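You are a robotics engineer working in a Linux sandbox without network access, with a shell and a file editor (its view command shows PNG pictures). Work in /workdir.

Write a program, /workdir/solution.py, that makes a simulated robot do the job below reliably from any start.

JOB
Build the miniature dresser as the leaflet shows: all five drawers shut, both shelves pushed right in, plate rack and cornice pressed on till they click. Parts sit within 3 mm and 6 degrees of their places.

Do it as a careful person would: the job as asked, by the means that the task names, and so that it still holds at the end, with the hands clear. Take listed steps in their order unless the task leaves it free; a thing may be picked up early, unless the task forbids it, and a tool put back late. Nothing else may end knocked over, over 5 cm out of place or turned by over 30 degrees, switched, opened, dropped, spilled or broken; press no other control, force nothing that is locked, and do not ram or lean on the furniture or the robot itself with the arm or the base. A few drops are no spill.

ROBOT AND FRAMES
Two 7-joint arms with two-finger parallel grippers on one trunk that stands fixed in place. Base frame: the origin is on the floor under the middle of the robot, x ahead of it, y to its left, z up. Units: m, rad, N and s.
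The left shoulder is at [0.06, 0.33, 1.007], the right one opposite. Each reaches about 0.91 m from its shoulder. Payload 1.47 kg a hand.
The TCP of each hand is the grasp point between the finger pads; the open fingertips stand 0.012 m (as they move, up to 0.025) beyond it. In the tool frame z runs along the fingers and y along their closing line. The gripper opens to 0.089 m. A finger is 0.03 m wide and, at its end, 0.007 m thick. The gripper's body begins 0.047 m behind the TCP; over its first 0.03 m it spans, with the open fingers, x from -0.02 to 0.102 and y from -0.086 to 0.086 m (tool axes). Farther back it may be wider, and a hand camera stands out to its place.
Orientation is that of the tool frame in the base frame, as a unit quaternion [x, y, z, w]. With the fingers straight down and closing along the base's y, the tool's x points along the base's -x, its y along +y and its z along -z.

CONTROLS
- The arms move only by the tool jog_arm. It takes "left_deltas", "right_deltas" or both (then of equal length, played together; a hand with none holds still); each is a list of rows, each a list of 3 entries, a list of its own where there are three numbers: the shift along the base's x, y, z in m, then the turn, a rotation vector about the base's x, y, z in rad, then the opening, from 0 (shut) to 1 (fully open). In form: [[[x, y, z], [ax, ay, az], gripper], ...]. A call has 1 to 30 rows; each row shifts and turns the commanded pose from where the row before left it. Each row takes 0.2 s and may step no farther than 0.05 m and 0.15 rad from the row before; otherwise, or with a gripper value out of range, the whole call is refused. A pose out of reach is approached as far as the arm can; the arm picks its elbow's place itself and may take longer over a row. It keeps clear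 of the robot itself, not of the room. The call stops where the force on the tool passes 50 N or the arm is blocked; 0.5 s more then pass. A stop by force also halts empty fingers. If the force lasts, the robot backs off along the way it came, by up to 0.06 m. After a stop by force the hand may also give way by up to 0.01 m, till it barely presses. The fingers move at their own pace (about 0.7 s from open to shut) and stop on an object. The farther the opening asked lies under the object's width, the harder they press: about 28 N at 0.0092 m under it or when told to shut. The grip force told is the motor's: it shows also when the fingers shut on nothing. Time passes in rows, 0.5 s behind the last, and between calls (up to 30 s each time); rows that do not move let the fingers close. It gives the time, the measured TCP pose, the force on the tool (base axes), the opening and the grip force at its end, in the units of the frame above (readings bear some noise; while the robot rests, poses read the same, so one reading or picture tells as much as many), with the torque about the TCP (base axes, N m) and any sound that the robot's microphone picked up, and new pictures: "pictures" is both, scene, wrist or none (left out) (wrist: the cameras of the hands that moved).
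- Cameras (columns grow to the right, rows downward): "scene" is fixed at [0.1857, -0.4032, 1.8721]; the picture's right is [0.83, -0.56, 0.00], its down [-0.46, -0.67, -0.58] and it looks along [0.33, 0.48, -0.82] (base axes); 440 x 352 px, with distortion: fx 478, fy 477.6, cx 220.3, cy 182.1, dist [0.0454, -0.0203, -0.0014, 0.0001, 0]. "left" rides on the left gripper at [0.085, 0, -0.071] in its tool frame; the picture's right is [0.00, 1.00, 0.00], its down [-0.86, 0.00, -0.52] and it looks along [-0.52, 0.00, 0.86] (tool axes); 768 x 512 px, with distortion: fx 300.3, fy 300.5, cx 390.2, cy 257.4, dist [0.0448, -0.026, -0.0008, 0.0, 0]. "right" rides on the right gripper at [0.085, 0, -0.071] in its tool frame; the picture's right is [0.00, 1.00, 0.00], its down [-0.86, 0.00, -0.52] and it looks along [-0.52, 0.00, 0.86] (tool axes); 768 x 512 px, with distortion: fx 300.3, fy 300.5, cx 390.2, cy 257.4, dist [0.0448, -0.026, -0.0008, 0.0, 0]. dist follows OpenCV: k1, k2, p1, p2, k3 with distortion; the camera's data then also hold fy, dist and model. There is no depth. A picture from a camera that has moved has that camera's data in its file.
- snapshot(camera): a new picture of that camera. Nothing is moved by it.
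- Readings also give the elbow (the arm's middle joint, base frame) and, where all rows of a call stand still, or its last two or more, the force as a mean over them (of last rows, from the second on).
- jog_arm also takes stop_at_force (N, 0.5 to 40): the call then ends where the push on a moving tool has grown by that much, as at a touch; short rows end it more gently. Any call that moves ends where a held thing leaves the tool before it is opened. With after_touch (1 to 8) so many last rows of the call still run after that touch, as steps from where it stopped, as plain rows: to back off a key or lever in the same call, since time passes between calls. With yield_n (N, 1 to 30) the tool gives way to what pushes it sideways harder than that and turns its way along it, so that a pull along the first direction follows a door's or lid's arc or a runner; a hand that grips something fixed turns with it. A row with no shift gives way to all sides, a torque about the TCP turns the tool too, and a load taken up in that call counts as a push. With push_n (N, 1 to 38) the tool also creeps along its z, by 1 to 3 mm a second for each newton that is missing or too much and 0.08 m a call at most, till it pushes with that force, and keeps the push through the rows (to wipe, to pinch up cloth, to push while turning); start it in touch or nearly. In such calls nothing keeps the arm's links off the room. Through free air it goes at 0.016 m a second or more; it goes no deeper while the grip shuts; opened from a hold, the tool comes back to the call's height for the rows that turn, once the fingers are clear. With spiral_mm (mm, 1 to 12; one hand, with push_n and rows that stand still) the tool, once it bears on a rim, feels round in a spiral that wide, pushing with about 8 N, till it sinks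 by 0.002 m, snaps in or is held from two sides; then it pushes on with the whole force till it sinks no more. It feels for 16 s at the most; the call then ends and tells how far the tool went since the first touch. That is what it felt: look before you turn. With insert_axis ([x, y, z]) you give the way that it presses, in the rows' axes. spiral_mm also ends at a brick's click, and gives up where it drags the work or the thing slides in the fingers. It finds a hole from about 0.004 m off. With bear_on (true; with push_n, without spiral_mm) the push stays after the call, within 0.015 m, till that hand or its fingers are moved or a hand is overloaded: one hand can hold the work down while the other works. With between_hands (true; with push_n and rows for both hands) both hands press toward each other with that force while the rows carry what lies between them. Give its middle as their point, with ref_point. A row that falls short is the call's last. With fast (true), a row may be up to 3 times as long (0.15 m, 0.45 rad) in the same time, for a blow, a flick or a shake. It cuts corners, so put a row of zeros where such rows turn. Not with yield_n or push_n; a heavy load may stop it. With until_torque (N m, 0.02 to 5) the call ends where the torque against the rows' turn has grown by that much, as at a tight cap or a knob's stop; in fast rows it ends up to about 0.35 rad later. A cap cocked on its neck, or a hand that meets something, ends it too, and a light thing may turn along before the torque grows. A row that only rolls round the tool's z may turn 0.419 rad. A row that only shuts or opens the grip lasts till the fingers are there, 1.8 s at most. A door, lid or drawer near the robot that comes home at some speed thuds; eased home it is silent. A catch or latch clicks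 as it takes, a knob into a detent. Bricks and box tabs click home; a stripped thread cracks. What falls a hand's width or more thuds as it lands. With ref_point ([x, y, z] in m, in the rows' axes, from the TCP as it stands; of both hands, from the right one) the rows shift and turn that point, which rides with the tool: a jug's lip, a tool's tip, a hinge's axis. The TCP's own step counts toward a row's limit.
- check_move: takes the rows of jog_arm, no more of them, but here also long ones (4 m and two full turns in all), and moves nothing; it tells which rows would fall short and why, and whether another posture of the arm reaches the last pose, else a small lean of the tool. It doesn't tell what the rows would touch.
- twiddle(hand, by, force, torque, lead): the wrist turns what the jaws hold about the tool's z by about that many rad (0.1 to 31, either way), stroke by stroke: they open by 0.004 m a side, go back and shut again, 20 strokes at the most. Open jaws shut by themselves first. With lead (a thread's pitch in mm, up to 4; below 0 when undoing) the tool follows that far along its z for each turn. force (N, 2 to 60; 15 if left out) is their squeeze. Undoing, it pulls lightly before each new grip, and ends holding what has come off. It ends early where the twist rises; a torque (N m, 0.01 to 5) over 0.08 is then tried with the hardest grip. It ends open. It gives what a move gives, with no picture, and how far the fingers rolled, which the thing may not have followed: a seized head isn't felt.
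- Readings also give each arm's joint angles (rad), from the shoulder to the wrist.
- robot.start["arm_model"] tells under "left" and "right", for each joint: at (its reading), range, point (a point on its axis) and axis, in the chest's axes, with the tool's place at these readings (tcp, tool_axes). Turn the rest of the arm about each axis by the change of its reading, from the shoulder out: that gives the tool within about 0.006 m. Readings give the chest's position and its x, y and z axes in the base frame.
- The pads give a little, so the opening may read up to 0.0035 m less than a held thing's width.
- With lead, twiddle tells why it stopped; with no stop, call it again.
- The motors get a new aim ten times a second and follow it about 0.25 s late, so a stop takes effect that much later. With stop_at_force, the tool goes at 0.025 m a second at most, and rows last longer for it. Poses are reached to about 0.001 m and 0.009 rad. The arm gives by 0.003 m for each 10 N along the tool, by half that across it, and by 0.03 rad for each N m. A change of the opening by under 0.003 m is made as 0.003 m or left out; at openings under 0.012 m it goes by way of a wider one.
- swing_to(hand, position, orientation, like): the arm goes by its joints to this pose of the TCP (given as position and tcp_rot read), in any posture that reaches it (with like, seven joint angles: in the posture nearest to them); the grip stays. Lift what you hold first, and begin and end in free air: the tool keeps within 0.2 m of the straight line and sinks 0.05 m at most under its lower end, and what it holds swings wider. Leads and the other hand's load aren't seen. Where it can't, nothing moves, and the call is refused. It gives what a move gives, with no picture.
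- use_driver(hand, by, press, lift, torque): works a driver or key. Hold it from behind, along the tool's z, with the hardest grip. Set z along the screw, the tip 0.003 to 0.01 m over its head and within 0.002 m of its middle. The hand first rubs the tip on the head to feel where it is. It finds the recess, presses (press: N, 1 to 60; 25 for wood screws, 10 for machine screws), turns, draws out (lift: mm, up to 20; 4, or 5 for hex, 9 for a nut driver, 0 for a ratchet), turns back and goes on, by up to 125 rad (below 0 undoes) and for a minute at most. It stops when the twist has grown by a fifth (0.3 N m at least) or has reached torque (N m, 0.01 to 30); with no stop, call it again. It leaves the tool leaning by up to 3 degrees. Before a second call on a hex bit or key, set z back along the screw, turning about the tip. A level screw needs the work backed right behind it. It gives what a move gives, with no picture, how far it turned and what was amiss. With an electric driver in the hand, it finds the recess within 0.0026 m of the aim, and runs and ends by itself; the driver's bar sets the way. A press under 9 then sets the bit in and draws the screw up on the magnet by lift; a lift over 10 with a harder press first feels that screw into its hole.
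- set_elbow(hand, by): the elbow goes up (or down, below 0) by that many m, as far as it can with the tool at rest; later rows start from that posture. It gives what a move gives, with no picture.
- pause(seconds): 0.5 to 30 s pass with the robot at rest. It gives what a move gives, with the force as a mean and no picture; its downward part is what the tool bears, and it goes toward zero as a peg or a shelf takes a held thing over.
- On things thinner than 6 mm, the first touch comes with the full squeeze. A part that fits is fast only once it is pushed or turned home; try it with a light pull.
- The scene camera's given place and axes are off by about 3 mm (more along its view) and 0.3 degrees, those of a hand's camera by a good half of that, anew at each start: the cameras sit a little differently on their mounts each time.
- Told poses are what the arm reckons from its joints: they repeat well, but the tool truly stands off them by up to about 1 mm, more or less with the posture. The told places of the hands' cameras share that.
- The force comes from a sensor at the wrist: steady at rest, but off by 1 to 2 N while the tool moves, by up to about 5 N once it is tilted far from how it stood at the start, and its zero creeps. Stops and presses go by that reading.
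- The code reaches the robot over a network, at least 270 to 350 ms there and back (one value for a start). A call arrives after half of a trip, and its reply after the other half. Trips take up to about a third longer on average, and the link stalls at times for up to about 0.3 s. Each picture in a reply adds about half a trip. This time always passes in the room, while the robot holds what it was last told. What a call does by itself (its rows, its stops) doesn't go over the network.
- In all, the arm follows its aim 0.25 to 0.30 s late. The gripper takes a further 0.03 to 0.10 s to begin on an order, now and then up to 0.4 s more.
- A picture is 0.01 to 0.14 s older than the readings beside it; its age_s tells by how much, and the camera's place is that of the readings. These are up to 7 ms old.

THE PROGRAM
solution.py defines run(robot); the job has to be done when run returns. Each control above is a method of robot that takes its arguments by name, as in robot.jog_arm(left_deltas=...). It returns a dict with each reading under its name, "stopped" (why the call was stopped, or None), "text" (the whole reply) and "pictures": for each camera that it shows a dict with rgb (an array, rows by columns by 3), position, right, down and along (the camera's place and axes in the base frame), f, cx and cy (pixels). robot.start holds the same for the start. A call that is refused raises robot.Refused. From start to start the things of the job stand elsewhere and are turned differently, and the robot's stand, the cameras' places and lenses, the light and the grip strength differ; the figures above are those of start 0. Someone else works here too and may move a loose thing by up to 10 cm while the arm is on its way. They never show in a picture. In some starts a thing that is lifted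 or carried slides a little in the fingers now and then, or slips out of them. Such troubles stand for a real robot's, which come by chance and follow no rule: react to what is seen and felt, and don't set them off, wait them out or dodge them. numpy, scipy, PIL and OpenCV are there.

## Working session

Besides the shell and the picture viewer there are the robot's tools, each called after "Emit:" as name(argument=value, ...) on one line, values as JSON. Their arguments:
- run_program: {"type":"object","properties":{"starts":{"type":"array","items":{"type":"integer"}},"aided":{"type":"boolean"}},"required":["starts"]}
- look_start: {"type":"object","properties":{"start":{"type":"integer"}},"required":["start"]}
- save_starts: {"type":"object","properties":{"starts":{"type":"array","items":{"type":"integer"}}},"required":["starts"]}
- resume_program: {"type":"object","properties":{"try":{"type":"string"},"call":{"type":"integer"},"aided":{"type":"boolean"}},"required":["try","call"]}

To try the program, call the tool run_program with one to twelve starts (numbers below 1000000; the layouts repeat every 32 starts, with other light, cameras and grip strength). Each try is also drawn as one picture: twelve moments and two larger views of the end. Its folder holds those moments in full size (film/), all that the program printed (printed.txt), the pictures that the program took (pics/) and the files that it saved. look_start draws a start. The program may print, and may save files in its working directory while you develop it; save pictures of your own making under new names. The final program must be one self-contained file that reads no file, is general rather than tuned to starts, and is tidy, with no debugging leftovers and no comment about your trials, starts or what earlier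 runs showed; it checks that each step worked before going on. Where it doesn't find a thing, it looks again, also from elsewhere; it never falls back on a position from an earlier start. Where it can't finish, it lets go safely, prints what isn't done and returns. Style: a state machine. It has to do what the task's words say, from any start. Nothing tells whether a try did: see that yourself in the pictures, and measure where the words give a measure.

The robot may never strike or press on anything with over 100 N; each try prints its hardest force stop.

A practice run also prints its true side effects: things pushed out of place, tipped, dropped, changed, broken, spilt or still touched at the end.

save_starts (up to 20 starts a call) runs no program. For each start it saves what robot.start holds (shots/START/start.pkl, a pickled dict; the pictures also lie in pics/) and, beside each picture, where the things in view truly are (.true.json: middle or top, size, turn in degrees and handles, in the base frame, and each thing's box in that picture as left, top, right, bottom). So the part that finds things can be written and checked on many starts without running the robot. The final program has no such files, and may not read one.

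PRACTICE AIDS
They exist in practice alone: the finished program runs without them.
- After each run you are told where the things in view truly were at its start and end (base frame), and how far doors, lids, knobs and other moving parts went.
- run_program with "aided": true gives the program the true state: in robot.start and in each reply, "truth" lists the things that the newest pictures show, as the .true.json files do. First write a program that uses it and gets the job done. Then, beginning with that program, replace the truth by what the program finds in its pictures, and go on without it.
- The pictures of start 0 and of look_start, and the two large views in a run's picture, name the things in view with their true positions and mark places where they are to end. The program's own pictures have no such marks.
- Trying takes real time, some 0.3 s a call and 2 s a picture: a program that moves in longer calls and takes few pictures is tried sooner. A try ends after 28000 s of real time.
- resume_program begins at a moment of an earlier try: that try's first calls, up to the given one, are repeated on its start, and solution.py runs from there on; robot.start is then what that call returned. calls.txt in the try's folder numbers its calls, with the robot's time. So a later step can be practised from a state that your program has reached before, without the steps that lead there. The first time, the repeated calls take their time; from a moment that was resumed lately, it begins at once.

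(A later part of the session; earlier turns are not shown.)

```bash
cd /workdir; cat src/70_work.py
```

```text
# ---------------------------------------------------------------- moving about

class Part(Thing):
    """A part as it is believed to lie. Facing sums up the votes against its being the other way round.

    Burden is what it costs to put it aside. Needs is the room that has to be cleared before a hand can take it.
    """

    def __init__(self, kind, T):
        super().__init__(kind.shape, T)
        self.kind = self.plain = kind
        self.facing, self.looks, self.pinched, self.tries = 0.0, 0, 0.0, 0
        self.failed_grips, self.old_places = [], []
        self.burden, self.needs = 10 if kind is RACK else 3, Blocks()
        self.twin = turned_about(np.eye(4), kind.middle, np.eye(3)[np.abs(T[2, :3]).argmax()] * np.pi)


class Mover:
    """Knows where things are and moves the hands among them."""

    def __init__(self, robot):
        self.rig = Rig(robot)
        self.hands = self.rig.hands
        self.parts, self.parking, self.gone = [], {}, []
        self.bench = self.leaflet = None
        self.fixtures = self.room = self.unknown = Blocks()

    def furnish(self, bench, leaflet):
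        self.bench, self.leaflet = Part(BENCH, bench), Part(LEAFLET, leaflet)
        self.fixtures = (HOLDERS + SURROUNDINGS).at(bench) + LEAFLET.blocks.at(leaflet)
        self.room = STAND + BENCH.blocks.at(bench) + self.fixtures
        for hand, side in zip(self.hands, (1, -1)):
            if hand not in self.parking:
                planner = Planner(hand, self.room, OPEN)
                spots = [pose((0.36, y * side, 1.12), axes(-EZ, level(yaw * DEG))) for y in (0.3, 0.25) for yaw in range(0, 360, 45)]
                self.parking[hand] = min(filter(None, (planner.best([T]) for T in spots)), key=lambda way: way.cost).first

    def holder(self, part):
        return next((hand for hand in self.hands if hand.name == part.hand), None)

    def load(self, hand):
        return next((part for part in self.parts if part.hand == hand.name), None)

    def where(self, part):
        return self.holder(part).T @ part.T if part.hand else part.T

    def lose(self, part):
        """Forgets a part, but keeps in mind where to look for it first."""
        self.gone.append(apply(self.where(part), part.shape.centre))
        self.parts.remove(part)

    def blocks_of(self, skip=()):
        return sum((part.kind.blocks.at(self.where(part)) for part in self.parts if part not in skip), Blocks())

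    def planner(self, hand, width=None, skip=(), mate=None, loaded=True):
        """A planner for this hand. The other arm counts as the given blocks, else as parked unless it holds something."""
        other, load = self.rig.other(hand), self.load(hand)
        if mate is None:
            mate = other.blocks() if self.load(other) not in (None, *skip) else other.blocks(self.parking[other], OPEN)
        obstacles = self.room + self.unknown + self.blocks_of([load, *skip]) + mate
        return Planner(hand, obstacles, hand.width if width is None else width, load if loaded else None)

    def over_table(self, points, inset):
        spot = apply(inv(self.bench.T), points)
        return ((spot > BENCH.shape.low + inset) & (spot < BENCH.shape.high - inset))[..., :2].all(-1)

    def check(self, hand, stopped=None):
        """Raises a trouble if the hand has lost its load or was stopped."""
        load = self.load(hand)
        if load and hand.width < max(0.35 * load.pinched, load.pinched - 12 * MM):
            self.lose(load)
            raise Trouble(f"the {load.kind.name} has slipped out of the {hand.name} hand")
        if stopped:
            raise Trouble(f"the {hand.name} arm was stopped ({stopped[:100]})")

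    def jog(self, hand, poses, pace=0.015, **options):
        """Moves a tool through poses. An empty hand that is stopped only because it comes off something goes on."""
        stopped = self.rig.jog(hand, poses, pace, **options)
        if stopped and "left the tool" in stopped and not self.load(hand):
            stopped = self.rig.jog(hand, poses[-1:], pace, **options)
        self.check(hand, stopped)

    def touch(self, hand, T, force, pace=0.002):
        """Moves slowly toward a pose until the force has grown by so much. Tells whether it has."""
        stopped = self.rig.jog(hand, [T], pace, stop_at_force=force)
        self.check(hand)
        return bool(stopped)

    def make_way(self, hand, way):
        """Parks the other arm if it is empty and too near a way of this one."""
        mate = self.rig.other(hand)
        beside = Planner(hand, mate.blocks(), hand.width, self.load(hand))
        ahead = np.linspace(way.first, way.last, 4)
        if min(beside.arm_gap(ahead).min() + 0.01, beside.hand_gap(hand.arm.frames(ahead)[3]).min()) < 0.015:
            self.park(mate)

    def park(self, hand):
        if not self.load(hand) and joint_distance(hand.q, self.parking[hand]) > 0.3:
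            planner = self.planner(hand, mate=self.rig.other(hand).blocks())
            self.swing_along(hand, planner.route(self.parking[hand]), self.parking[hand])

    def swing_along(self, hand, route, goal, T=None):
        """Swings an arm through postures to a goal. A posture that it doesn't get to is shunned for a while."""
        q = goal
        try:
            if route is None:
                raise Blocked(f"the {hand.name} arm has no free way")
            for q in route:
                self.check(hand, self.rig.swing(hand, q, T if q is route[-1] else None))
        except Blocked:
            hand.shunned.append(q)
            raise

    def glide(self, hand, tools):
        """Takes the hand to the first of the tool poses in straight moves, as low as it can. Tells whether it did."""
        planner = self.planner(hand, mate=self.rig.other(hand).blocks())
        start, end = hand.T, tools[0]
        margin = min(0.012, planner.hand_gap([start, end]).min() - 1 * MM)
        other_way = turn(EZ * np.pi) if np.abs(rotvec(end @ inv(start))[2]) > 1.5 else None
        for rise, detour in itertools.product((0.0, 0.025, 0.05, 0.09, 0.14), (False, True)):
            if detour and other_way is None:
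                continue
            top = max(start[2, 3], end[2, 3]) + rise
            A, B = (moved(T, EZ * (top - T[2, 3])) for T in (start, end))
            half = blend(A, B, 0.5)
            path = [A, pose(half[:3, 3], (other_way @ half)[:3, :3]) if detour else half, B, end]
            if planner.hand_gap(between([start, *path], 0.008, 0.06)).min() > margin and planner.follows([start, *path, *tools], 1.5):
                self.jog(hand, path, 0.025)
                return planner.follows([hand.T, *tools])
        return False

    def travel(self, hand, way):
        """Brings the hand to where a way begins. What it holds stays low and over the table if it can."""
        mate, load = self.rig.other(hand), self.load(hand)
        self.make_way(hand, way)
        if (load or joint_distance(hand.q, way.first) < 0.35) and self.glide(hand, way.tools):
            return

        def kept_safe(tools):
            spot = placed(tools, apply(load.T, [load.shape.centre]))[:, 0]
            return self.over_table(spot, 0.03) & (spot[:, 2] < TABLE_TOP + 0.3)
        route = self.planner(hand, mate=mate.blocks()).route(way.first, load and kept_safe)
        if route is None:
            self.park(mate)
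            planner = self.planner(hand, mate=mate.blocks())
            route = (load and planner.route(way.first, kept_safe)) or planner.route(way.first)
        self.swing_along(hand, route, way.first, way.tools[0])

    def begin(self, hand, way, opening):
        """Brings an empty hand to where a way begins, and opens it so far."""
        if opening < hand.asked - 0.5 * MM:
            self.rig.grip(hand, opening)
        self.travel(hand, way)
        if opening > hand.asked + 0.5 * MM:
            self.rig.grip(hand, opening)

    def arrive(self, choose):
        """Begins the option that choose gives, choosing anew if the arm is blocked. Gives that option, or None."""
        for _ in range(3):
            option = choose()
            with contextlib.suppress(Blocked):
                if option:
                    self.begin(option.hand, option.way, option.opening)
                return option
        return None

    def vantage(self, hand, points, sights, skip, mate=None, screens=Blocks()):
        """The best option for a look at the points, or None. A sight is a heading, a downward slope, a distance and a cost."""
        planner, middle = self.planner(hand, OPEN, mate=mate), np.mean(points, 0)
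        screens = screens + self.blocks_of(skip) + LEAFLET.blocks.at(self.leaflet.T)
        options = []
        for azimuth, slope, distance, cost in sights:
            ray = level(azimuth) * np.cos(slope) - EZ * np.sin(slope)
            eye = middle - ray * distance
            hidden = screens.hides(eye, points - 2 * MM * ray).mean()
            for roll in (0, 45, -45, 90, -90, 135, -135, 180):
                camera = pose(eye, axes(ray, level(azimuth) + EZ)) @ turn(EZ * roll * DEG) @ turn(-EX * 6 * DEG)
                options.append((cost + 8 * hidden + abs(roll) / 200, camera @ inv(hand.mount)))
        options.sort(key=lambda option: option[0])
        room = planner.hand_gap([T for _, T in options])
        best = None
        for cost, T in [option for option, free in zip(options, room) if free > 0.02][:80]:
            if best and cost + 0.6 > best.cost:
                break
            way = planner.best([T])
            if way and (not best or cost + 0.4 * way.cost < best.cost):
                best = SimpleNamespace(hand=hand, way=way, opening=OPEN, cost=cost + 0.4 * way.cost)
        return best
```

```bash
cd /workdir; cat src/85_handle.py
```

```text
# ---------------------------------------------------------------- handling parts

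GUARD, BEAR, PRESS, FIRM_PRESS = 14, 9, 26, 35
# How far the arm gives for each newton, and how much of that it gives outward when it presses down.
GIVE, OUTWARD = 0.55 * MM, 0.3
# How far aside of its way a part is led in at each attempt. A drawer also goes in a little high, to clear the rail under it.
ATTEMPTS, OVER_RAIL = np.array([0, 0, 0.8, -0.8]) * MM, 1.1 * MM


class Handler(Chooser):
    """Carries out the chosen moves, and checks each by sight and by feel.

    A step that finds things lying otherwise than believed does nothing more and returns False, to be chosen anew.
    """

    def __init__(self, robot):
        super().__init__(robot)
        self.ways_out, self.bearing, self.clicked = {}, {}, set()

    def enter(self, hand, T, way_out):
        """Moves gently into a tight place, and notes the way out of it and the opening for that."""
        self.ways_out[hand] = way_out, hand.asked
        self.jog(hand, [T], 0.005, stop_at_force=GUARD)

    def relax(self, hand):
        """Takes the strain off an arm that presses on something."""
        for _ in range(2):
            if not near(hand.aim, hand.T, 1.5, 1):
                self.jog(hand, [hand.T], 0.006)

    def leave(self, hand):
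        self.bearing.pop(hand, None)
        if hand in self.ways_out:
            self.relax(hand)
            way_out, opening = self.ways_out.pop(hand)
            if opening > hand.asked and not self.load(hand):
                self.rig.grip(hand, opening)
            self.jog(hand, way_out, 0.008)

    def close(self, hand, least, most, name):
        """Closes the fingers, which must then hold something of such a width."""
        self.rig.grip(hand, 0)
        if not max(least - 3 * MM, least / 2) < hand.width < most + 3 * MM:
            raise Trouble(f"the {hand.name} hand didn't get hold of the {name}")

    def let_go(self, hand, part, opening):
        self.relax(hand)
        part.T, part.hand, part.tries, part.needs = self.where(part), None, 0, Blocks()
        self.ways_out[hand] = [hand.T @ shift(z=-BACK)], opening
        self.leave(hand)

    def bear(self, hand, force):
        """Presses down step by step, keeping the tool over its spot, until it reads this force or something clicks."""
        spot, clicks = hand.T[:3, 3], self.rig.clicks
        down = OUTWARD * unit((hand.arm.shoulder - spot) * (1, 1, 0)) - EZ
        for _ in range(8):
            missing, aside = force - hand.force[2], (spot - hand.T[:3, 3]) * (1, 1, 0)
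            if (missing < 2 and np.linalg.norm(aside) < 1.2 * MM) or spot[2] - hand.T[2, 3] > 0.014 or self.rig.clicks > clicks:
                break
            self.jog(hand, [moved(hand.aim, aside + down * GIVE * min(missing, 11))], 0.003)

    def keep_down(self):
        """Has a hand that holds the dresser bear on it; any stop of the other hand takes its push off."""
        for hand, force in self.bearing.items():
            self.bear(hand, force)

    def refresh(self, part, view):
        """Fits a lying part and its neighbours to a view. Tells whether the part is nearly as it was believed."""
        believed = part.T
        self.notice(view, [part])
        if not self.follow(part, view):
            self.ghosts.append(part)
            self.lose(part)
            raise Trouble(f"the {part.kind.name} isn't where it was")
        self.settle(part)
        for other in self.others(part):
            close = not other.hand and other.kind.bulk.at(other.T).distance(apply(part.T, part.shape.corners())).min() < 0.05
            if close and view.shows(apply(other.T, other.shape.corners()), [part]).mean() > 0.6 and self.track(other, view):
                self.settle(other)
        return near(believed, part.T, 6, 6)

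    def inspect(self, part, view):
        """Fits a held part to a view. Tells whether it is nearly as it was believed."""
        believed = part.T
        self.notice(view)
        if not self.follow(part, view):
            raise Trouble(f"the {part.kind.name} doesn't show in the {part.hand} hand")
        return near(believed, part.T, 4, 5)

    def study(self, part):
        """Takes a close, low look at a lying part, from one end or the other."""
        side = heading(part.T[:, 1] + part.T[:, 2]) / DEG + (30, 150, -60)[part.looks % 3]
        part.looks += 1
        distance = 0.14 + part.shape.half.max()
        view = self.look(apply(part.T, part.shape.corners()), sights(side, 30, distance) + sights(side + 180, 30, distance), [part])
        if view:
            self.refresh(part, view)

    def take(self, part, pick):
        """Grips a lying part and lifts it."""
        hand, believed = pick.hand, part.T
        self.begin(hand, pick.way, pick.opening)
        part.failed_grips.append(pick.slant)
        in_place = self.refresh(part, self.snap(hand))
        if not in_place or (part.facing < DECIDED and part.looks < 3):
            part.failed_grips.pop()
            if in_place:
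                self.study(part)
            return False
        approach, tool, *carried = (part.T @ inv(believed) @ T for T in pick.tools)
        others = self.room + self.blocks_of([part])
        if hand_room(others, np.array([tool, tool, blend(approach, tool, 0.5)]), np.array([pick.width, pick.opening, pick.opening])).min() < 0.3 * MM:
            return False
        self.jog(hand, [approach, blend(approach, tool, 0.4)], 0.01)
        self.enter(hand, moved(tool, -EZ * pick.sink), [approach])
        self.close(hand, pick.grip.width, pick.width, part.kind.name)
        part.old_places.append(part.T)
        part.T, part.hand, part.pinched, part.tries = inv(pick.grip.T), hand.name, pick.grip.width, 0
        self.ways_out[hand] = carried[-1:], pick.opening
        self.jog(hand, carried, 0.006)
        del self.ways_out[hand]
        self.rig.grip(hand, 0)
        self.check(hand)
        self.inspect(part, self.snap(hand))
        part.failed_grips.pop()
        return True

    def hand_over(self, part, move):
        giver, taker, meeting = move.pick.hand, move.drop.hand, move.meeting
        self.travel(giver, meeting.giving)
        believed = part.T
        if not self.inspect(part, self.snap(giver)):
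            return False
        self.begin(taker, meeting.taking, move.opening)
        self.check(giver)
        self.inspect(part, self.snap(taker))
        if not near(believed, part.T, 7, 7):
            return False
        tool = self.where(part) @ move.drop.grip.T
        self.jog(taker, [tool @ shift(z=-BACK), tool @ shift(z=-0.6 * BACK)], 0.01)
        self.enter(taker, tool, [tool @ shift(z=-BACK)])
        self.close(taker, move.width, move.width, part.kind.name)
        del self.ways_out[taker]
        self.ways_out[giver] = [giver.T @ shift(z=-BACK)], part.pinched + WIDER[1]
        part.T, part.hand, part.pinched = inv(move.drop.grip.T), taker.name, move.width
        self.leave(giver)
        self.check(taker)
        self.inspect(part, self.snap(taker))
        return True

    def set_down(self, part, drop):
        hand, (hover, T) = drop.hand, drop.aim.poses
        self.travel(hand, drop.way)
        if not self.inspect(part, self.snap(hand)) or self.gone:
            return False
        self.jog(hand, [hover @ inv(part.T), moved(T, EZ * 0.012) @ inv(part.T)], 0.01)
        self.enter(hand, moved(T, -EZ * 0.7 * MM) @ inv(part.T), [hover @ inv(part.T)])
        self.let_go(hand, part, drop.opening)
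        self.refresh(part, self.snap(hand))
        return True

    def put_down(self, part):
        """Lets go of a held part just over the table, however it then lies."""
        hand = self.holder(part)
        for _ in range(4):
            way = self.dump(part)
            with contextlib.suppress(Blocked):
                if way:
                    self.travel(hand, way)
                break
        lowest = min(apply(self.where(part), part.kind.corners)[:, 2].min(), hand.T[2, 3] - tip(0) - 2 * MM)
        self.touch(hand, moved(hand.T, EZ * (self.bench.T[2, 3] + 1 * MM - lowest)), 6, 0.005)
        self.let_go(hand, part, part.pinched + WIDER[1])
        self.lose(part)

    def dislodge(self, part):
        """Shoves a part that no hand can take to where one may, and has it looked for anew."""
        believed, shove = part.T, self.arrive(lambda: self.shove(part))
        if shove and self.refresh(part, self.snap(shove.hand)):
            hover, start, end, _, _ = (moved(T, (part.T - believed)[:3, 3] * (1, 1, 0)) for T in shove.tools)
            self.shoves.append(round(shove.azimuth % 360 / 45))
            self.enter(shove.hand, start, [hover])
            self.touch(shove.hand, end, 7, 0.004)
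            self.ways_out[shove.hand] = [moved(shove.hand.T, (T - shove.tools[2])[:3, 3]) for T in shove.tools[3:]], 0.0
            self.leave(shove.hand)
        self.lose(part)

    def slot_sights(self, slot, sides=(-40, 40), slope=25):
        ahead = heading(self.dresser.T[:, 1]) / DEG
        return [sight for side in sides for sight in sights(ahead + side, slope, 0.16 + slot.kind.shape.half[0], 20)]

    def watch(self, hand, part, drop):
        """Brings a hand to where it sees a part go into its slot. Tells whether it did."""
        slot = drop.aim.slot
        points = np.vstack([apply(self.dresser.T @ slot.out(out), slot.nose) for out in (STAND_OFF[slot.kind] * MM, slot.free + 2 * MM)])
        return bool(self.arrive(lambda: self.vantage(hand, points, self.slot_sights(slot), [part], self.taken_by(drop),
                                                     hand_shape(drop.width).at(drop.tools[1]))))

    def spot_dresser(self, view):
        if not self.dresser or not self.track(self.dresser, view, may_tilt=False):
            if self.dresser:
                self.lose(self.dresser)
            raise Trouble("the dresser isn't where it was")

    def close_in(self, touch):
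        """Brings the fingertips to just before a spot on the dresser. Gives the tool's pose at that spot."""
        self.spot_dresser(self.snap(touch.hand))
        if not near(touch.frame, self.dresser.T, 9, 5):
            self.settle(self.dresser)
            raise Trouble("the dresser has moved")
        hover, start, end = (self.dresser.T @ inv(touch.frame) @ T for T in touch.tools)
        self.enter(touch.hand, start, [start, hover])
        return end

    def lay_on(self, touch):
        """Brings a hand onto the dresser's top, and grips that if the touch has a width."""
        self.jog(touch.hand, [self.close_in(touch)], 0.004, stop_at_force=GUARD)
        if touch.width:
            self.close(touch.hand, touch.width, touch.width, "dresser")

    def hold_down(self, slot, work):
        """Has the other hand hold the dresser, so that it neither slides nor tips. Tells whether it does."""
        brace = self.arrive(lambda: self.brace(slot, work))
        if brace:
            self.lay_on(brace)
            self.bearing[brace.hand] = brace.hand.force[2] + (BEAR / 2 if brace.width else BEAR)
            self.keep_down()
        return bool(brace)

    def measure(self, part, watcher=None):
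        """Fits a held part and the dresser together in new pictures.

        A part that is pressed on hides the dresser from its own hand's camera, and a shelf is half hidden from the watcher's.
        So the watcher's view is tied to the other by the one that both show well.
        """
        hand, dresser = self.holder(part), self.dresser
        views = [self.snap(hand)]
        self.check(hand)
        self.inspect(part, views[0])
        view = watcher and self.snap(watcher)
        if view and part.kind in (RACK, CORNICE) and self.tie(view, part):
            self.spot_dresser(view)
            views.append(view)
        else:
            self.spot_dresser(views[0])
            if view and self.tie(view, dresser) and self.track(part, view):
                views.append(view)
        self.weigh_facing(part, views[1:])
        refine([part, dresser], views, [self.leeway(part, 1.5, 1.5), self.leeway(dresser, 1, 1)], self.parts, wobble=0.6 * MM)

    def tool_for(self, part, slot, out, aside=0.0):
        """The tool's pose that puts a held part so far out of its slot, and so far over or behind its way."""
        return self.dresser.T @ moved(slot.out(out), np.cross(EX, slot.way) * aside) @ inv(part.T)

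    def line_up(self, part, slot, watcher):
        for _ in range(5):
            T = self.tool_for(part, slot, STAND_OFF[slot.kind] * MM)
            if not near(T, self.holder(part).T, 60, 12):
                break
            self.jog(self.holder(part), [T], 0.006)
            self.measure(part, watcher)
            _, aside, angle = self.misfit(part, slot)
            if aside < 1.5 * MM and angle < 1.2 * DEG:
                return
        raise Trouble(f"the {slot.name} can't be lined up")

    def lead_in(self, part, drop, watcher, aside):
        """Leads a part that is lined up into its slot. Tells whether it went in; if not, it is drawn back."""
        hand, slot = drop.hand, drop.aim.slot
        self.ways_out[hand] = [self.tool_for(part, slot, STAND_OFF[slot.kind] * MM)], drop.opening
        self.jog(hand, [self.tool_for(part, slot, slot.free + 3 * MM, aside)], 0.003)
        self.touch(hand, self.tool_for(part, slot, slot.free - 5 * MM, aside), 10 if self.bearing else 6)
        self.keep_down()
        self.measure(part, watcher)
        out, off, angle = self.misfit(part, slot)
        went_in = out < slot.free - 2.5 * MM and off < 3 * MM and angle < 5 * DEG
        if went_in and not slot.pressed:
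            if self.touch(hand, moved(hand.aim, self.dresser.T[:3, :3] @ slot.way * (out - drop.aim.left)), GUARD, 0.003):
                self.keep_down()
                self.measure(part, watcher)
                went_in = self.misfit(part, slot)[0] < drop.aim.left + 7 * MM
        if not went_in:
            self.leave(hand)
        return went_in

    def mount(self, part, drop):
        """Brings a held part into its slot and lets it go, while the other hand holds the dresser or watches."""
        hand, slot, helper = drop.hand, drop.aim.slot, self.rig.other(drop.hand)
        self.travel(hand, drop.way)
        drop.way = self.planner(hand, skip=[part]).best(drop.tools, hand.q) or drop.way
        watcher = helper if slot.pressed and self.watch(helper, part, drop) else None
        self.measure(part, watcher)
        if self.gone or not near(self.tool_for(part, slot, STAND_OFF[slot.kind] * MM), drop.tools[1], 8, 5):
            return False
        braced = not slot.pressed and self.hold_down(slot, drop)
        if slot.kind is SHELF and (braced or self.watch(helper, part, drop)):
            watcher = helper
        clicks = self.rig.clicks
        for aside in ATTEMPTS + OVER_RAIL * (part.kind in DRAWERS):
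            self.line_up(part, slot, watcher)
            try:
                if self.lead_in(part, drop, watcher, aside):
                    break
            except Trouble:
                if part not in self.parts:
                    self.fit(slot, slot.free / 2)
                raise
        else:
            part.facing = 0
            raise Trouble(f"the {slot.name} doesn't go in")
        if slot.pressed:
            self.press(hand, slot, PRESS, clicks)
        self.parts.remove(part)
        self.fit(slot, drop.aim.left)
        self.let_go(hand, part, drop.opening)
        self.leave(helper)
        self.settle(self.dresser)
        return True

    def press(self, hand, slot, force, clicks):
        """Presses a part on until there have been more than so many clicks, with this force at most."""
        if self.rig.clicks == clicks:
            self.bear(hand, hand.force[2] + force)
        if self.rig.clicks > clicks:
            self.clicked.add(slot)

    def press_again(self, slot):
        """Presses with the fingertips on top, where they can't slide down as a grip may."""
        touch = self.arrive(lambda: self.on_top(self.hands, gripping=False))
        if not touch:
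            raise Trouble(f"the {slot.name} can't be reached for a press")
        clicks = self.rig.clicks
        self.lay_on(touch)
        self.press(touch.hand, slot, FIRM_PRESS, clicks)
        self.leave(touch.hand)

    def push_home(self, slot, braced):
        push = self.arrive(lambda: self.push(slot, self.hands))
        if not push:
            raise Trouble(f"the {slot.name} can't be reached for a push")
        if braced:
            self.hold_down(slot, push)
        self.touch(push.hand, moved(self.close_in(push), self.dresser.T[:3, :3] @ slot.way * (2 + 2 * braced) * MM), GUARD, 0.003)
        self.fit(slot, 0.0)
        self.leave(push.hand)
        self.leave(self.rig.other(push.hand))

    def gauge(self, slot, view):
        """How far out of its slot a view shows a part, or None if it doesn't show there."""
        rest = Part(assembled({other: out for other, out in self.fitted.items() if other is not slot}), self.dresser.T)
        others, outs = [rest, *self.others(self.dresser)], np.arange(-1 * MM, slot.free, 1.5 * MM)
        trials = [Part(slot.kind, rest.T @ slot.out(out)) for out in outs]
        part = trials[np.argmax([support(trial, [view], others, 1.5) for trial in trials] - np.abs(outs - self.fitted[slot]))]
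        play = spread(np.where(slot.way != 0, 2, 0.3), (0.5, 1, 0.3) if slot.pressed else (0.5, 0.3, 1))
        refine([part, rest], [view], [play, self.leeway(self.dresser, 1, 1)], others)
        votes = colour_votes(part, view, others)
        if rating(part, [view], others) < SEEN or votes.sum() < 0:
            return None
        return ((apply(slot.seat, slot.nose) - apply(inv(rest.T) @ part.T, slot.nose)) @ slot.way).max()

    def view_slot(self, slot, sides):
        """A picture of a slot; of the cornice a level one, as it hides its seam from above."""
        ways = self.slot_sights(slot, sides, 0 if slot.kind is CORNICE else 25)
        view = self.look(apply(self.dresser.T @ slot.seat, slot.kind.shape.corners()), ways, [self.dresser])
        if not view:
            raise Trouble(f"the {slot.name} can't be looked at")
        self.notice(view, [self.dresser])
        self.spot_dresser(view)
        return view
```

```bash
cd /workdir; cat src/90_run.py src/65_plan.py
```

```text
# ---------------------------------------------------------------- the state machine

State = enum.Enum("State", "ORIENT SURVEY PLAN FETCH DELIVER SEAT CHECK REVIEW RECOVER GIVE_UP DONE")
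# How far out of its slot a part may show: at a first look, at most, and once it has clicked.
HOME, NEARLY_HOME, LATCHED = 1.3 * MM, 2.2 * MM, 3.5 * MM


class Builder(Handler):
    """Each state is a method that does one step and gives the next state. Any trouble leads to RECOVER."""

    def __init__(self, robot):
        super().__init__(robot)
        self.part = self.slot = None
        self.searches, self.setbacks, self.reviewed = 0, 0, False
        self.steps, self.pushes = collections.Counter(), collections.Counter()

    def run(self):
        state = State.ORIENT
        while state is not State.DONE:
            self.steps[self.slot] += 1
            if self.steps[self.slot] > 90:
                state = State.GIVE_UP
            try:
                following = getattr(self, "on_" + state.name.lower())()
                self.setbacks *= state in (State.PLAN, State.RECOVER)
                state = following
            except Trouble as trouble:
                print(f"{state.name}: {trouble}")
                state = State.DONE if state is State.GIVE_UP else State.RECOVER

    def on_orient(self):
        """Finds the table; if the first pictures don't show it, from a little aside."""
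        if self.find_table(self.rig.robot.start["pictures"]):
            return State.SURVEY
        for step in (0.04, -0.08, 0.04):
            for hand in self.hands:
                self.jog(hand, [moved(hand.T, (0.02, step, 0))])
            pictures = {}
            for camera in ("scene", "left", "right"):
                self.rig.call("snapshot", camera=camera)
                pictures.update(self.rig.reply["pictures"])
            if self.find_table(pictures):
                return State.SURVEY
        return State.GIVE_UP

    def on_survey(self):
        """Looks for the missing parts: first where they were last, then all over the table."""
        if self.gone:
            self.searches = min(self.searches, 2)
            self.look_around(self.gone.pop())
        else:
            self.searches += 1
            self.survey((0, 35, -35)[(self.searches - 1) % 3])
        return State.PLAN

    def on_plan(self):
        """Turns to the leaflet's next slot, once everything is found and nothing is in hand."""
        self.slot = slot = next((slot for slot in SLOTS if slot not in self.done), None)
        self.part = next((part for part in self.parts if part.hand), None)
        if not any(self.missing(kind) for kind in KIT):
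            self.searches, self.gone = 0, []
        elif self.gone or self.searches < 3:
            return State.SURVEY
        if not self.dresser:
            return State.GIVE_UP
        if slot is None:
            return State.REVIEW
        if self.part:
            return State.DELIVER
        if slot in self.fitted:
            return State.CHECK if self.stands() else State.FETCH
        return State.FETCH if any(part.kind is slot.kind for part in self.parts) else State.GIVE_UP

    def aims_for(self, part, site):
        """The aims that would finish with a part for now, or none if it only has to be put aside."""
        if part is self.dresser:
            return [] if self.blockers(ZONE.at(site)) else [self.table_aim(site)]
        ready = np.array_equal(site, self.dresser.T) and not set(self.blockers(ZONE.at(site))) - {part}
        wanted = part.kind is self.slot.kind and self.slot not in self.fitted
        return self.slot_aims(self.slot) if ready and wanted and part.tries < 11 else []

    def move_for(self, part, site):
        """The best move of a part: to its aim, if need be by way of the other hand, else to a free place."""
        holds, aims = self.holds(part), self.aims_for(part, site)
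        if not holds:
            return None
        move = aims and self.direct(part, holds, aims)
        if aims and not move and (part.kind not in DRAWERS or len(part.old_places) > 2):
            move = self.relayed(part, holds, aims)
        if move:
            return move
        if aims and part is not self.dresser and not self.reachable_slot(part, aims):
            self.bad_sites.append(self.dresser.T)
        spots = self.spot_aims(part, site)
        moves = itertools.chain((self.direct(part, holds, [aim]) for aim in spots[:40]), (self.relayed(part, holds, [aim]) for aim in spots[:6]))
        return next(filter(None, moves), None)

    def reachable_slot(self, part, aims):
        drops = self.drops(part, aims, part.kind.grips)
        return any(self.reachable(hand, drops, [part]) for hand in self.hands)

    def on_fetch(self):
        """Takes up what is in the way, or the dresser if it has to move, or the part for the slot."""
        site = self.site()
        wanted = [part for part in self.parts if part.kind is self.slot.kind]
        wanted.sort(key=lambda part: gap(part.T, site)[0] + 0.1 * len(part.failed_grips) - part.T[2, 2])
        crowd = list(dict.fromkeys(part for needy in self.parts for part in self.blockers(needy.needs) if part is not needy))
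        parts = crowd or self.blockers(ZONE.at(site)) or (wanted if np.array_equal(site, self.dresser.T) else [self.dresser])
        for self.part in parts:
            move = self.move_for(self.part, site)
            if move:
                return State.DELIVER if self.take(self.part, move.pick) else State.PLAN
        if not self.clear_way_to(parts[0]):
            self.dislodge(parts[0])
        return State.PLAN

    def on_deliver(self):
        """Takes the held part one step on: to the other hand, onto the table or into its slot.

        After many tries it is set down to be taken afresh, and in the end put down just anyhow.
        """
        part = self.part
        part.tries += 1
        self.check(self.holder(part))
        move = part.tries < 20 and self.move_for(part, self.site())
        if not move:
            self.put_down(part)
        elif move.meeting:
            self.hand_over(part, move)
        elif not move.drop.aim.slot:
            self.set_down(part, move.drop)
        elif self.mount(part, move.drop):
            return State.SEAT if part.kind in DRAWERS else State.CHECK
        return State.PLAN

    def on_seat(self):
        slot = self.slot
        self.pushes[slot] += 1
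        if self.pushes[slot] > 7:
            return State.GIVE_UP
        if slot.pressed:
            self.press_again(slot)
        else:
            self.push_home(slot, slot.kind is SHELF or self.pushes[slot] > 2)
        return State.CHECK

    def on_check(self):
        """A part counts as in place when it shows right home. One that is to click must have done so, or withstood firm presses."""
        slot = self.slot
        for sides in ((-40, 40), (0,)):
            view = self.view_slot(slot, sides)
            out = self.gauge(slot, view)
            if out is not None:
                break
        if slot in self.clicked and (out is None or out < LATCHED or self.pushes[slot] > 1):
            out = 0.0
        self.fit(slot, out)
        if out is None:
            self.gone.append((self.dresser.T @ slot.out(slot.free))[:3, 3])
            raise Trouble(f"the {slot.name} isn't in its place")
        silent = slot.pressed and slot not in self.clicked and self.pushes[slot] < 2
        if silent or out > (NEARLY_HOME if self.reviewed or self.pushes[slot] > 1 else HOME):
            return State.SEAT
        for other in [other for other in self.fitted if other not in self.done]:
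            if other is slot or (self.reviewed and not other.pressed and (self.gauge(other, view) or 1) < HOME):
                self.fit(other, 0.0)
                self.done.add(other)
        for memory in (self.ghosts, *(hand.shunned for hand in self.hands)):
            memory.clear()
        return State.PLAN

    def on_review(self):
        """Has every slot checked once more, and then clears the hands."""
        if not self.reviewed:
            self.reviewed = True
            self.done.clear()
            return State.PLAN
        for hand in self.hands:
            self.park(hand)
        print("The dresser is built.")
        return State.DONE

    def on_recover(self):
        """Backs the hands out of tight places; after several troubles in a row, well away."""
        self.setbacks += 1
        for part in self.parts:
            part.tries += 2 * bool(part.hand)
        for hand in reversed(list(self.ways_out)):
            self.leave(hand)
        for hand in self.parking if self.setbacks > 2 else ():
            if hand.T[2, 3] < TABLE_TOP + 0.25:
                self.jog(hand, [moved(hand.T, EZ * 0.03)], 0.008)
            with contextlib.suppress(Blocked):
                self.park(hand)
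        return State.PLAN if self.bench else State.GIVE_UP

    def on_give_up(self):
        print("Not done:", ", ".join(slot.name for slot in SLOTS if slot not in self.done) or "clearing the hands")
        for hand in reversed(list(self.ways_out)):
            with contextlib.suppress(Trouble):
                self.leave(hand)
        for hand in self.parking:
            with contextlib.suppress(Trouble):
                if self.load(hand):
                    self.put_down(self.load(hand))
                self.park(hand)
        return State.DONE


def run(robot):
    Builder(robot).run()


# ---------------------------------------------------------------- postures and ways

JOINT_WEIGHTS = np.array([1.2, 1.5, 1.0, 1.0, 0.6, 0.6, 0.4])


def between(poses, step=0.02, angle=0.15):
    """The poses, with more put in on the straight ways between them."""
    found = [poses[0]]
    for A, B in zip(poses, poses[1:]):
        count = int(np.ceil(max(*np.divide(gap(A, B), (step, angle)), 1e-3)))
        found += [blend(A, B, (i + 1) / count) for i in range(count)]
    return np.array(found)


def joint_distance(a, b):
    return np.linalg.norm((a - b) * JOINT_WEIGHTS, axis=-1)


def awkwardness(q):
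    """How far the wrist is bent back or the upper arm is lowered. Swings to such postures tend to go astray."""
    return np.maximum(0, 0.4 - q[..., 5]) + np.maximum(0, np.abs(q[..., 1]) - 1.3)


class Planner:
    """Finds postures and free ways for one hand, opened so far and with this load, among obstacles."""

    HAND = np.array([(0, 0, -0.02), (0, 0, -0.1), (0.09, 0, -0.085)]), np.array([0.05, 0.06, 0.035])

    def __init__(self, hand, obstacles, width, load=None):
        self.hand, self.arm, self.obstacles, self.load = hand, hand.arm, obstacles, load
        self.centres, self.radii = hand_balls(round(width / MM))
        if load:
            self.centres = np.vstack([self.centres, apply(load.T, load.kind.balls[0])])
            self.radii = np.concatenate([self.radii, load.kind.balls[1]])

    def hand_gap(self, poses, enough=0.03):
        return self.obstacles.clearance(placed(np.asarray(poses), self.centres), self.radii, enough)

    def arm_gap(self, q):
        centres, tools = self.hand.links(q)
        radii = self.hand.RADII
        own = np.linalg.norm(placed(tools, self.HAND[0])[:, :, None] - centres[:, None, :9], axis=3) - radii[:9] - self.HAND[1][:, None]
        folded = np.linalg.norm(centres[:, 8:11, None] - centres[:, None, :3], axis=3) - radii[:3] - radii[8:11, None]
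        return np.min([self.obstacles.clearance(centres[:, 2:], radii[2:]), own.min((1, 2)) + 0.005, folded.min((1, 2))], 0)

    def shunning(self, q):
        """For each posture, how many of those that the arm lately didn't get to are near it."""
        return sum((joint_distance(q, shunned) < 0.5 for shunned in self.hand.shunned), np.zeros(len(q)))

    def postures(self, poses, starts=None):
        """The postures at the first pose from which the tool can be led through the others.

        Gives each at the first pose and at the last, with a cost that grows near limits and obstacles.
        """
        q = self.arm.postures(poses[0], 4 * DEG) if starts is None else np.atleast_2d(starts)
        q = q[self.arm.slack(q) > 0.06]
        q = q[self.arm_gap(q) > 0] if len(q) else q
        if not len(q):
            return q, q, np.zeros(0)
        track, ok = self.arm.follow(q, between(poses, 0.04, 0.25))
        flat = track.reshape(-1, 7)
        J = self.arm.jacobian(flat)[0] * np.array([3, 3, 3, 1, 1, 1])[:, None]
        slack, room, agility = (values.reshape(len(q), -1).min(1) for values in (
            self.arm.slack(flat), self.arm_gap(flat), np.linalg.svd(J, compute_uv=False)[:, -1]))
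        ok &= (slack > 0.06) & (room > 0) & (agility > 0.04)
        cost = 7 * np.maximum(0, 0.4 - slack) + 40 * np.maximum(0, 0.04 - room) + 10 * np.maximum(0, 0.25 - agility)
        return q[ok], track[ok, -1], (cost + 5 * self.shunning(q) + 1.5 * awkwardness(q))[ok]

    def best(self, poses, near=None):
        """The best way through tool poses, with its first and last posture and its cost; or None."""
        first, last, cost = self.postures(poses)
        if not len(cost):
            return None
        cost = cost + 0.6 * joint_distance(first, self.hand.q if near is None else near)
        return SimpleNamespace(hand=self.hand, tools=poses, first=first[cost.argmin()], last=last[cost.argmin()], cost=cost.min())

    def follows(self, poses, strain=np.inf):
        """Whether the arm gets through the tool poses from the posture that it has."""
        return bool((self.postures(poses, self.hand.q)[2] < strain).any())

    def route(self, goal, allowed=None):
        """The postures to swing through to the goal, or None. Allowed may rule out some tool poses.

        A tree of free ways grows from each end toward ever more scattered postures, until the two have met a few times.
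        """
        ends = np.array([self.hand.q, goal])
        hand_margin = np.minimum(0.02, self.hand_gap(self.arm.frames(ends)[3]) - 1 * MM)
        arm_margin = np.minimum(0.015, self.arm_gap(ends) - 2 * MM)

        def clear(q):
            tools = self.arm.frames(q)[3]
            away = np.maximum(0, joint_distance(q[:, None], ends) - 0.1)
            good = (self.arm.slack(q) > min(0.1, self.arm.slack(ends).min() - 0.01)) & (awkwardness(q) < awkwardness(ends).max() + 0.2)
            good &= self.arm_gap(q) > np.minimum(0.015, (arm_margin + 0.03 * away).min(1))
            if allowed:
                good &= allowed(tools) | (away.min(1) == 0)
            margin = np.minimum(np.maximum(hand_margin, 0) + 0.04 * away, hand_margin + 0.15 * away).min(1)
            good[good] = self.hand_gap(tools[good]) > np.minimum(0.02, margin[good])
            return good

        def reach(a, b):
            line = np.linspace(a, b, int(joint_distance(a, b) / 0.025) + 3)
            for start in range(1, len(line), 16):
                good = clear(line[start:start + 16])
                if not good.all():
                    return line[max(0, start + good.argmin() - 3)]
            return b

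        def grow(tree, target):
            path = tree[joint_distance(np.array([path[-1] for path in tree]), target).argmin()]
            path = [*path, reach(path[-1], target)]
            if joint_distance(*path[-2:]) > 0.05:
                tree.append(path)
            return path

        def shortened(path):
            if len(path) < 3:
                return path
            last = next((i for i in range(len(path) - 1, 1, -1) if reach(path[0], path[i]) is path[i]), 1)
            return [path[0], *shortened(path[last:])]

        random, trees, found = np.random.default_rng(len(self.hand.shunned)), [[[q]] for q in ends], []
        if reach(ends[0], goal) is goal:
            return self.swings(*ends)
        for i in range(500):
            target = ends[0] + np.clip(random.uniform(-0.3, 1.3), 0, 1) * (goal - ends[0])
            one = grow(trees[i % 2], target + random.normal(0, random.uniform(0.05, 0.15 + i / 400), 7) / JOINT_WEIGHTS)
            two = grow(trees[1 - i % 2], one[-1])
            if two[-1] is one[-1]:
                found.append(shortened((one + two[-2::-1])[::1 - 2 * (i % 2)]))
            if len(found) + i // 60 > 3 and found:
                path = min(found, key=lambda path: (joint_distance(np.array(path[1:]), path[:-1]) + 0.3).sum())
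                return [q for a, b in zip(path, path[1:]) for q in self.swings(a, b)]
        return None

    def swings(self, a, b):
        """Splits a way so that each swing is short, and the tool keeps near a straight line in it."""
        places = self.arm.frames(np.linspace(a, b, 13))[3][:, :3, 3]
        stray = np.linalg.norm(places - np.linspace(places[0], places[-1], 13), axis=1).max()
        short = joint_distance(a, b) < (0.6 if awkwardness(b) else 1.6)
        if short and stray < 0.1 and places[:, 2].min() > places[(0, -1), 2].min() - 0.025:
            return [b]
        return self.swings(a, (a + b) / 2) + self.swings((a + b) / 2, b)
```

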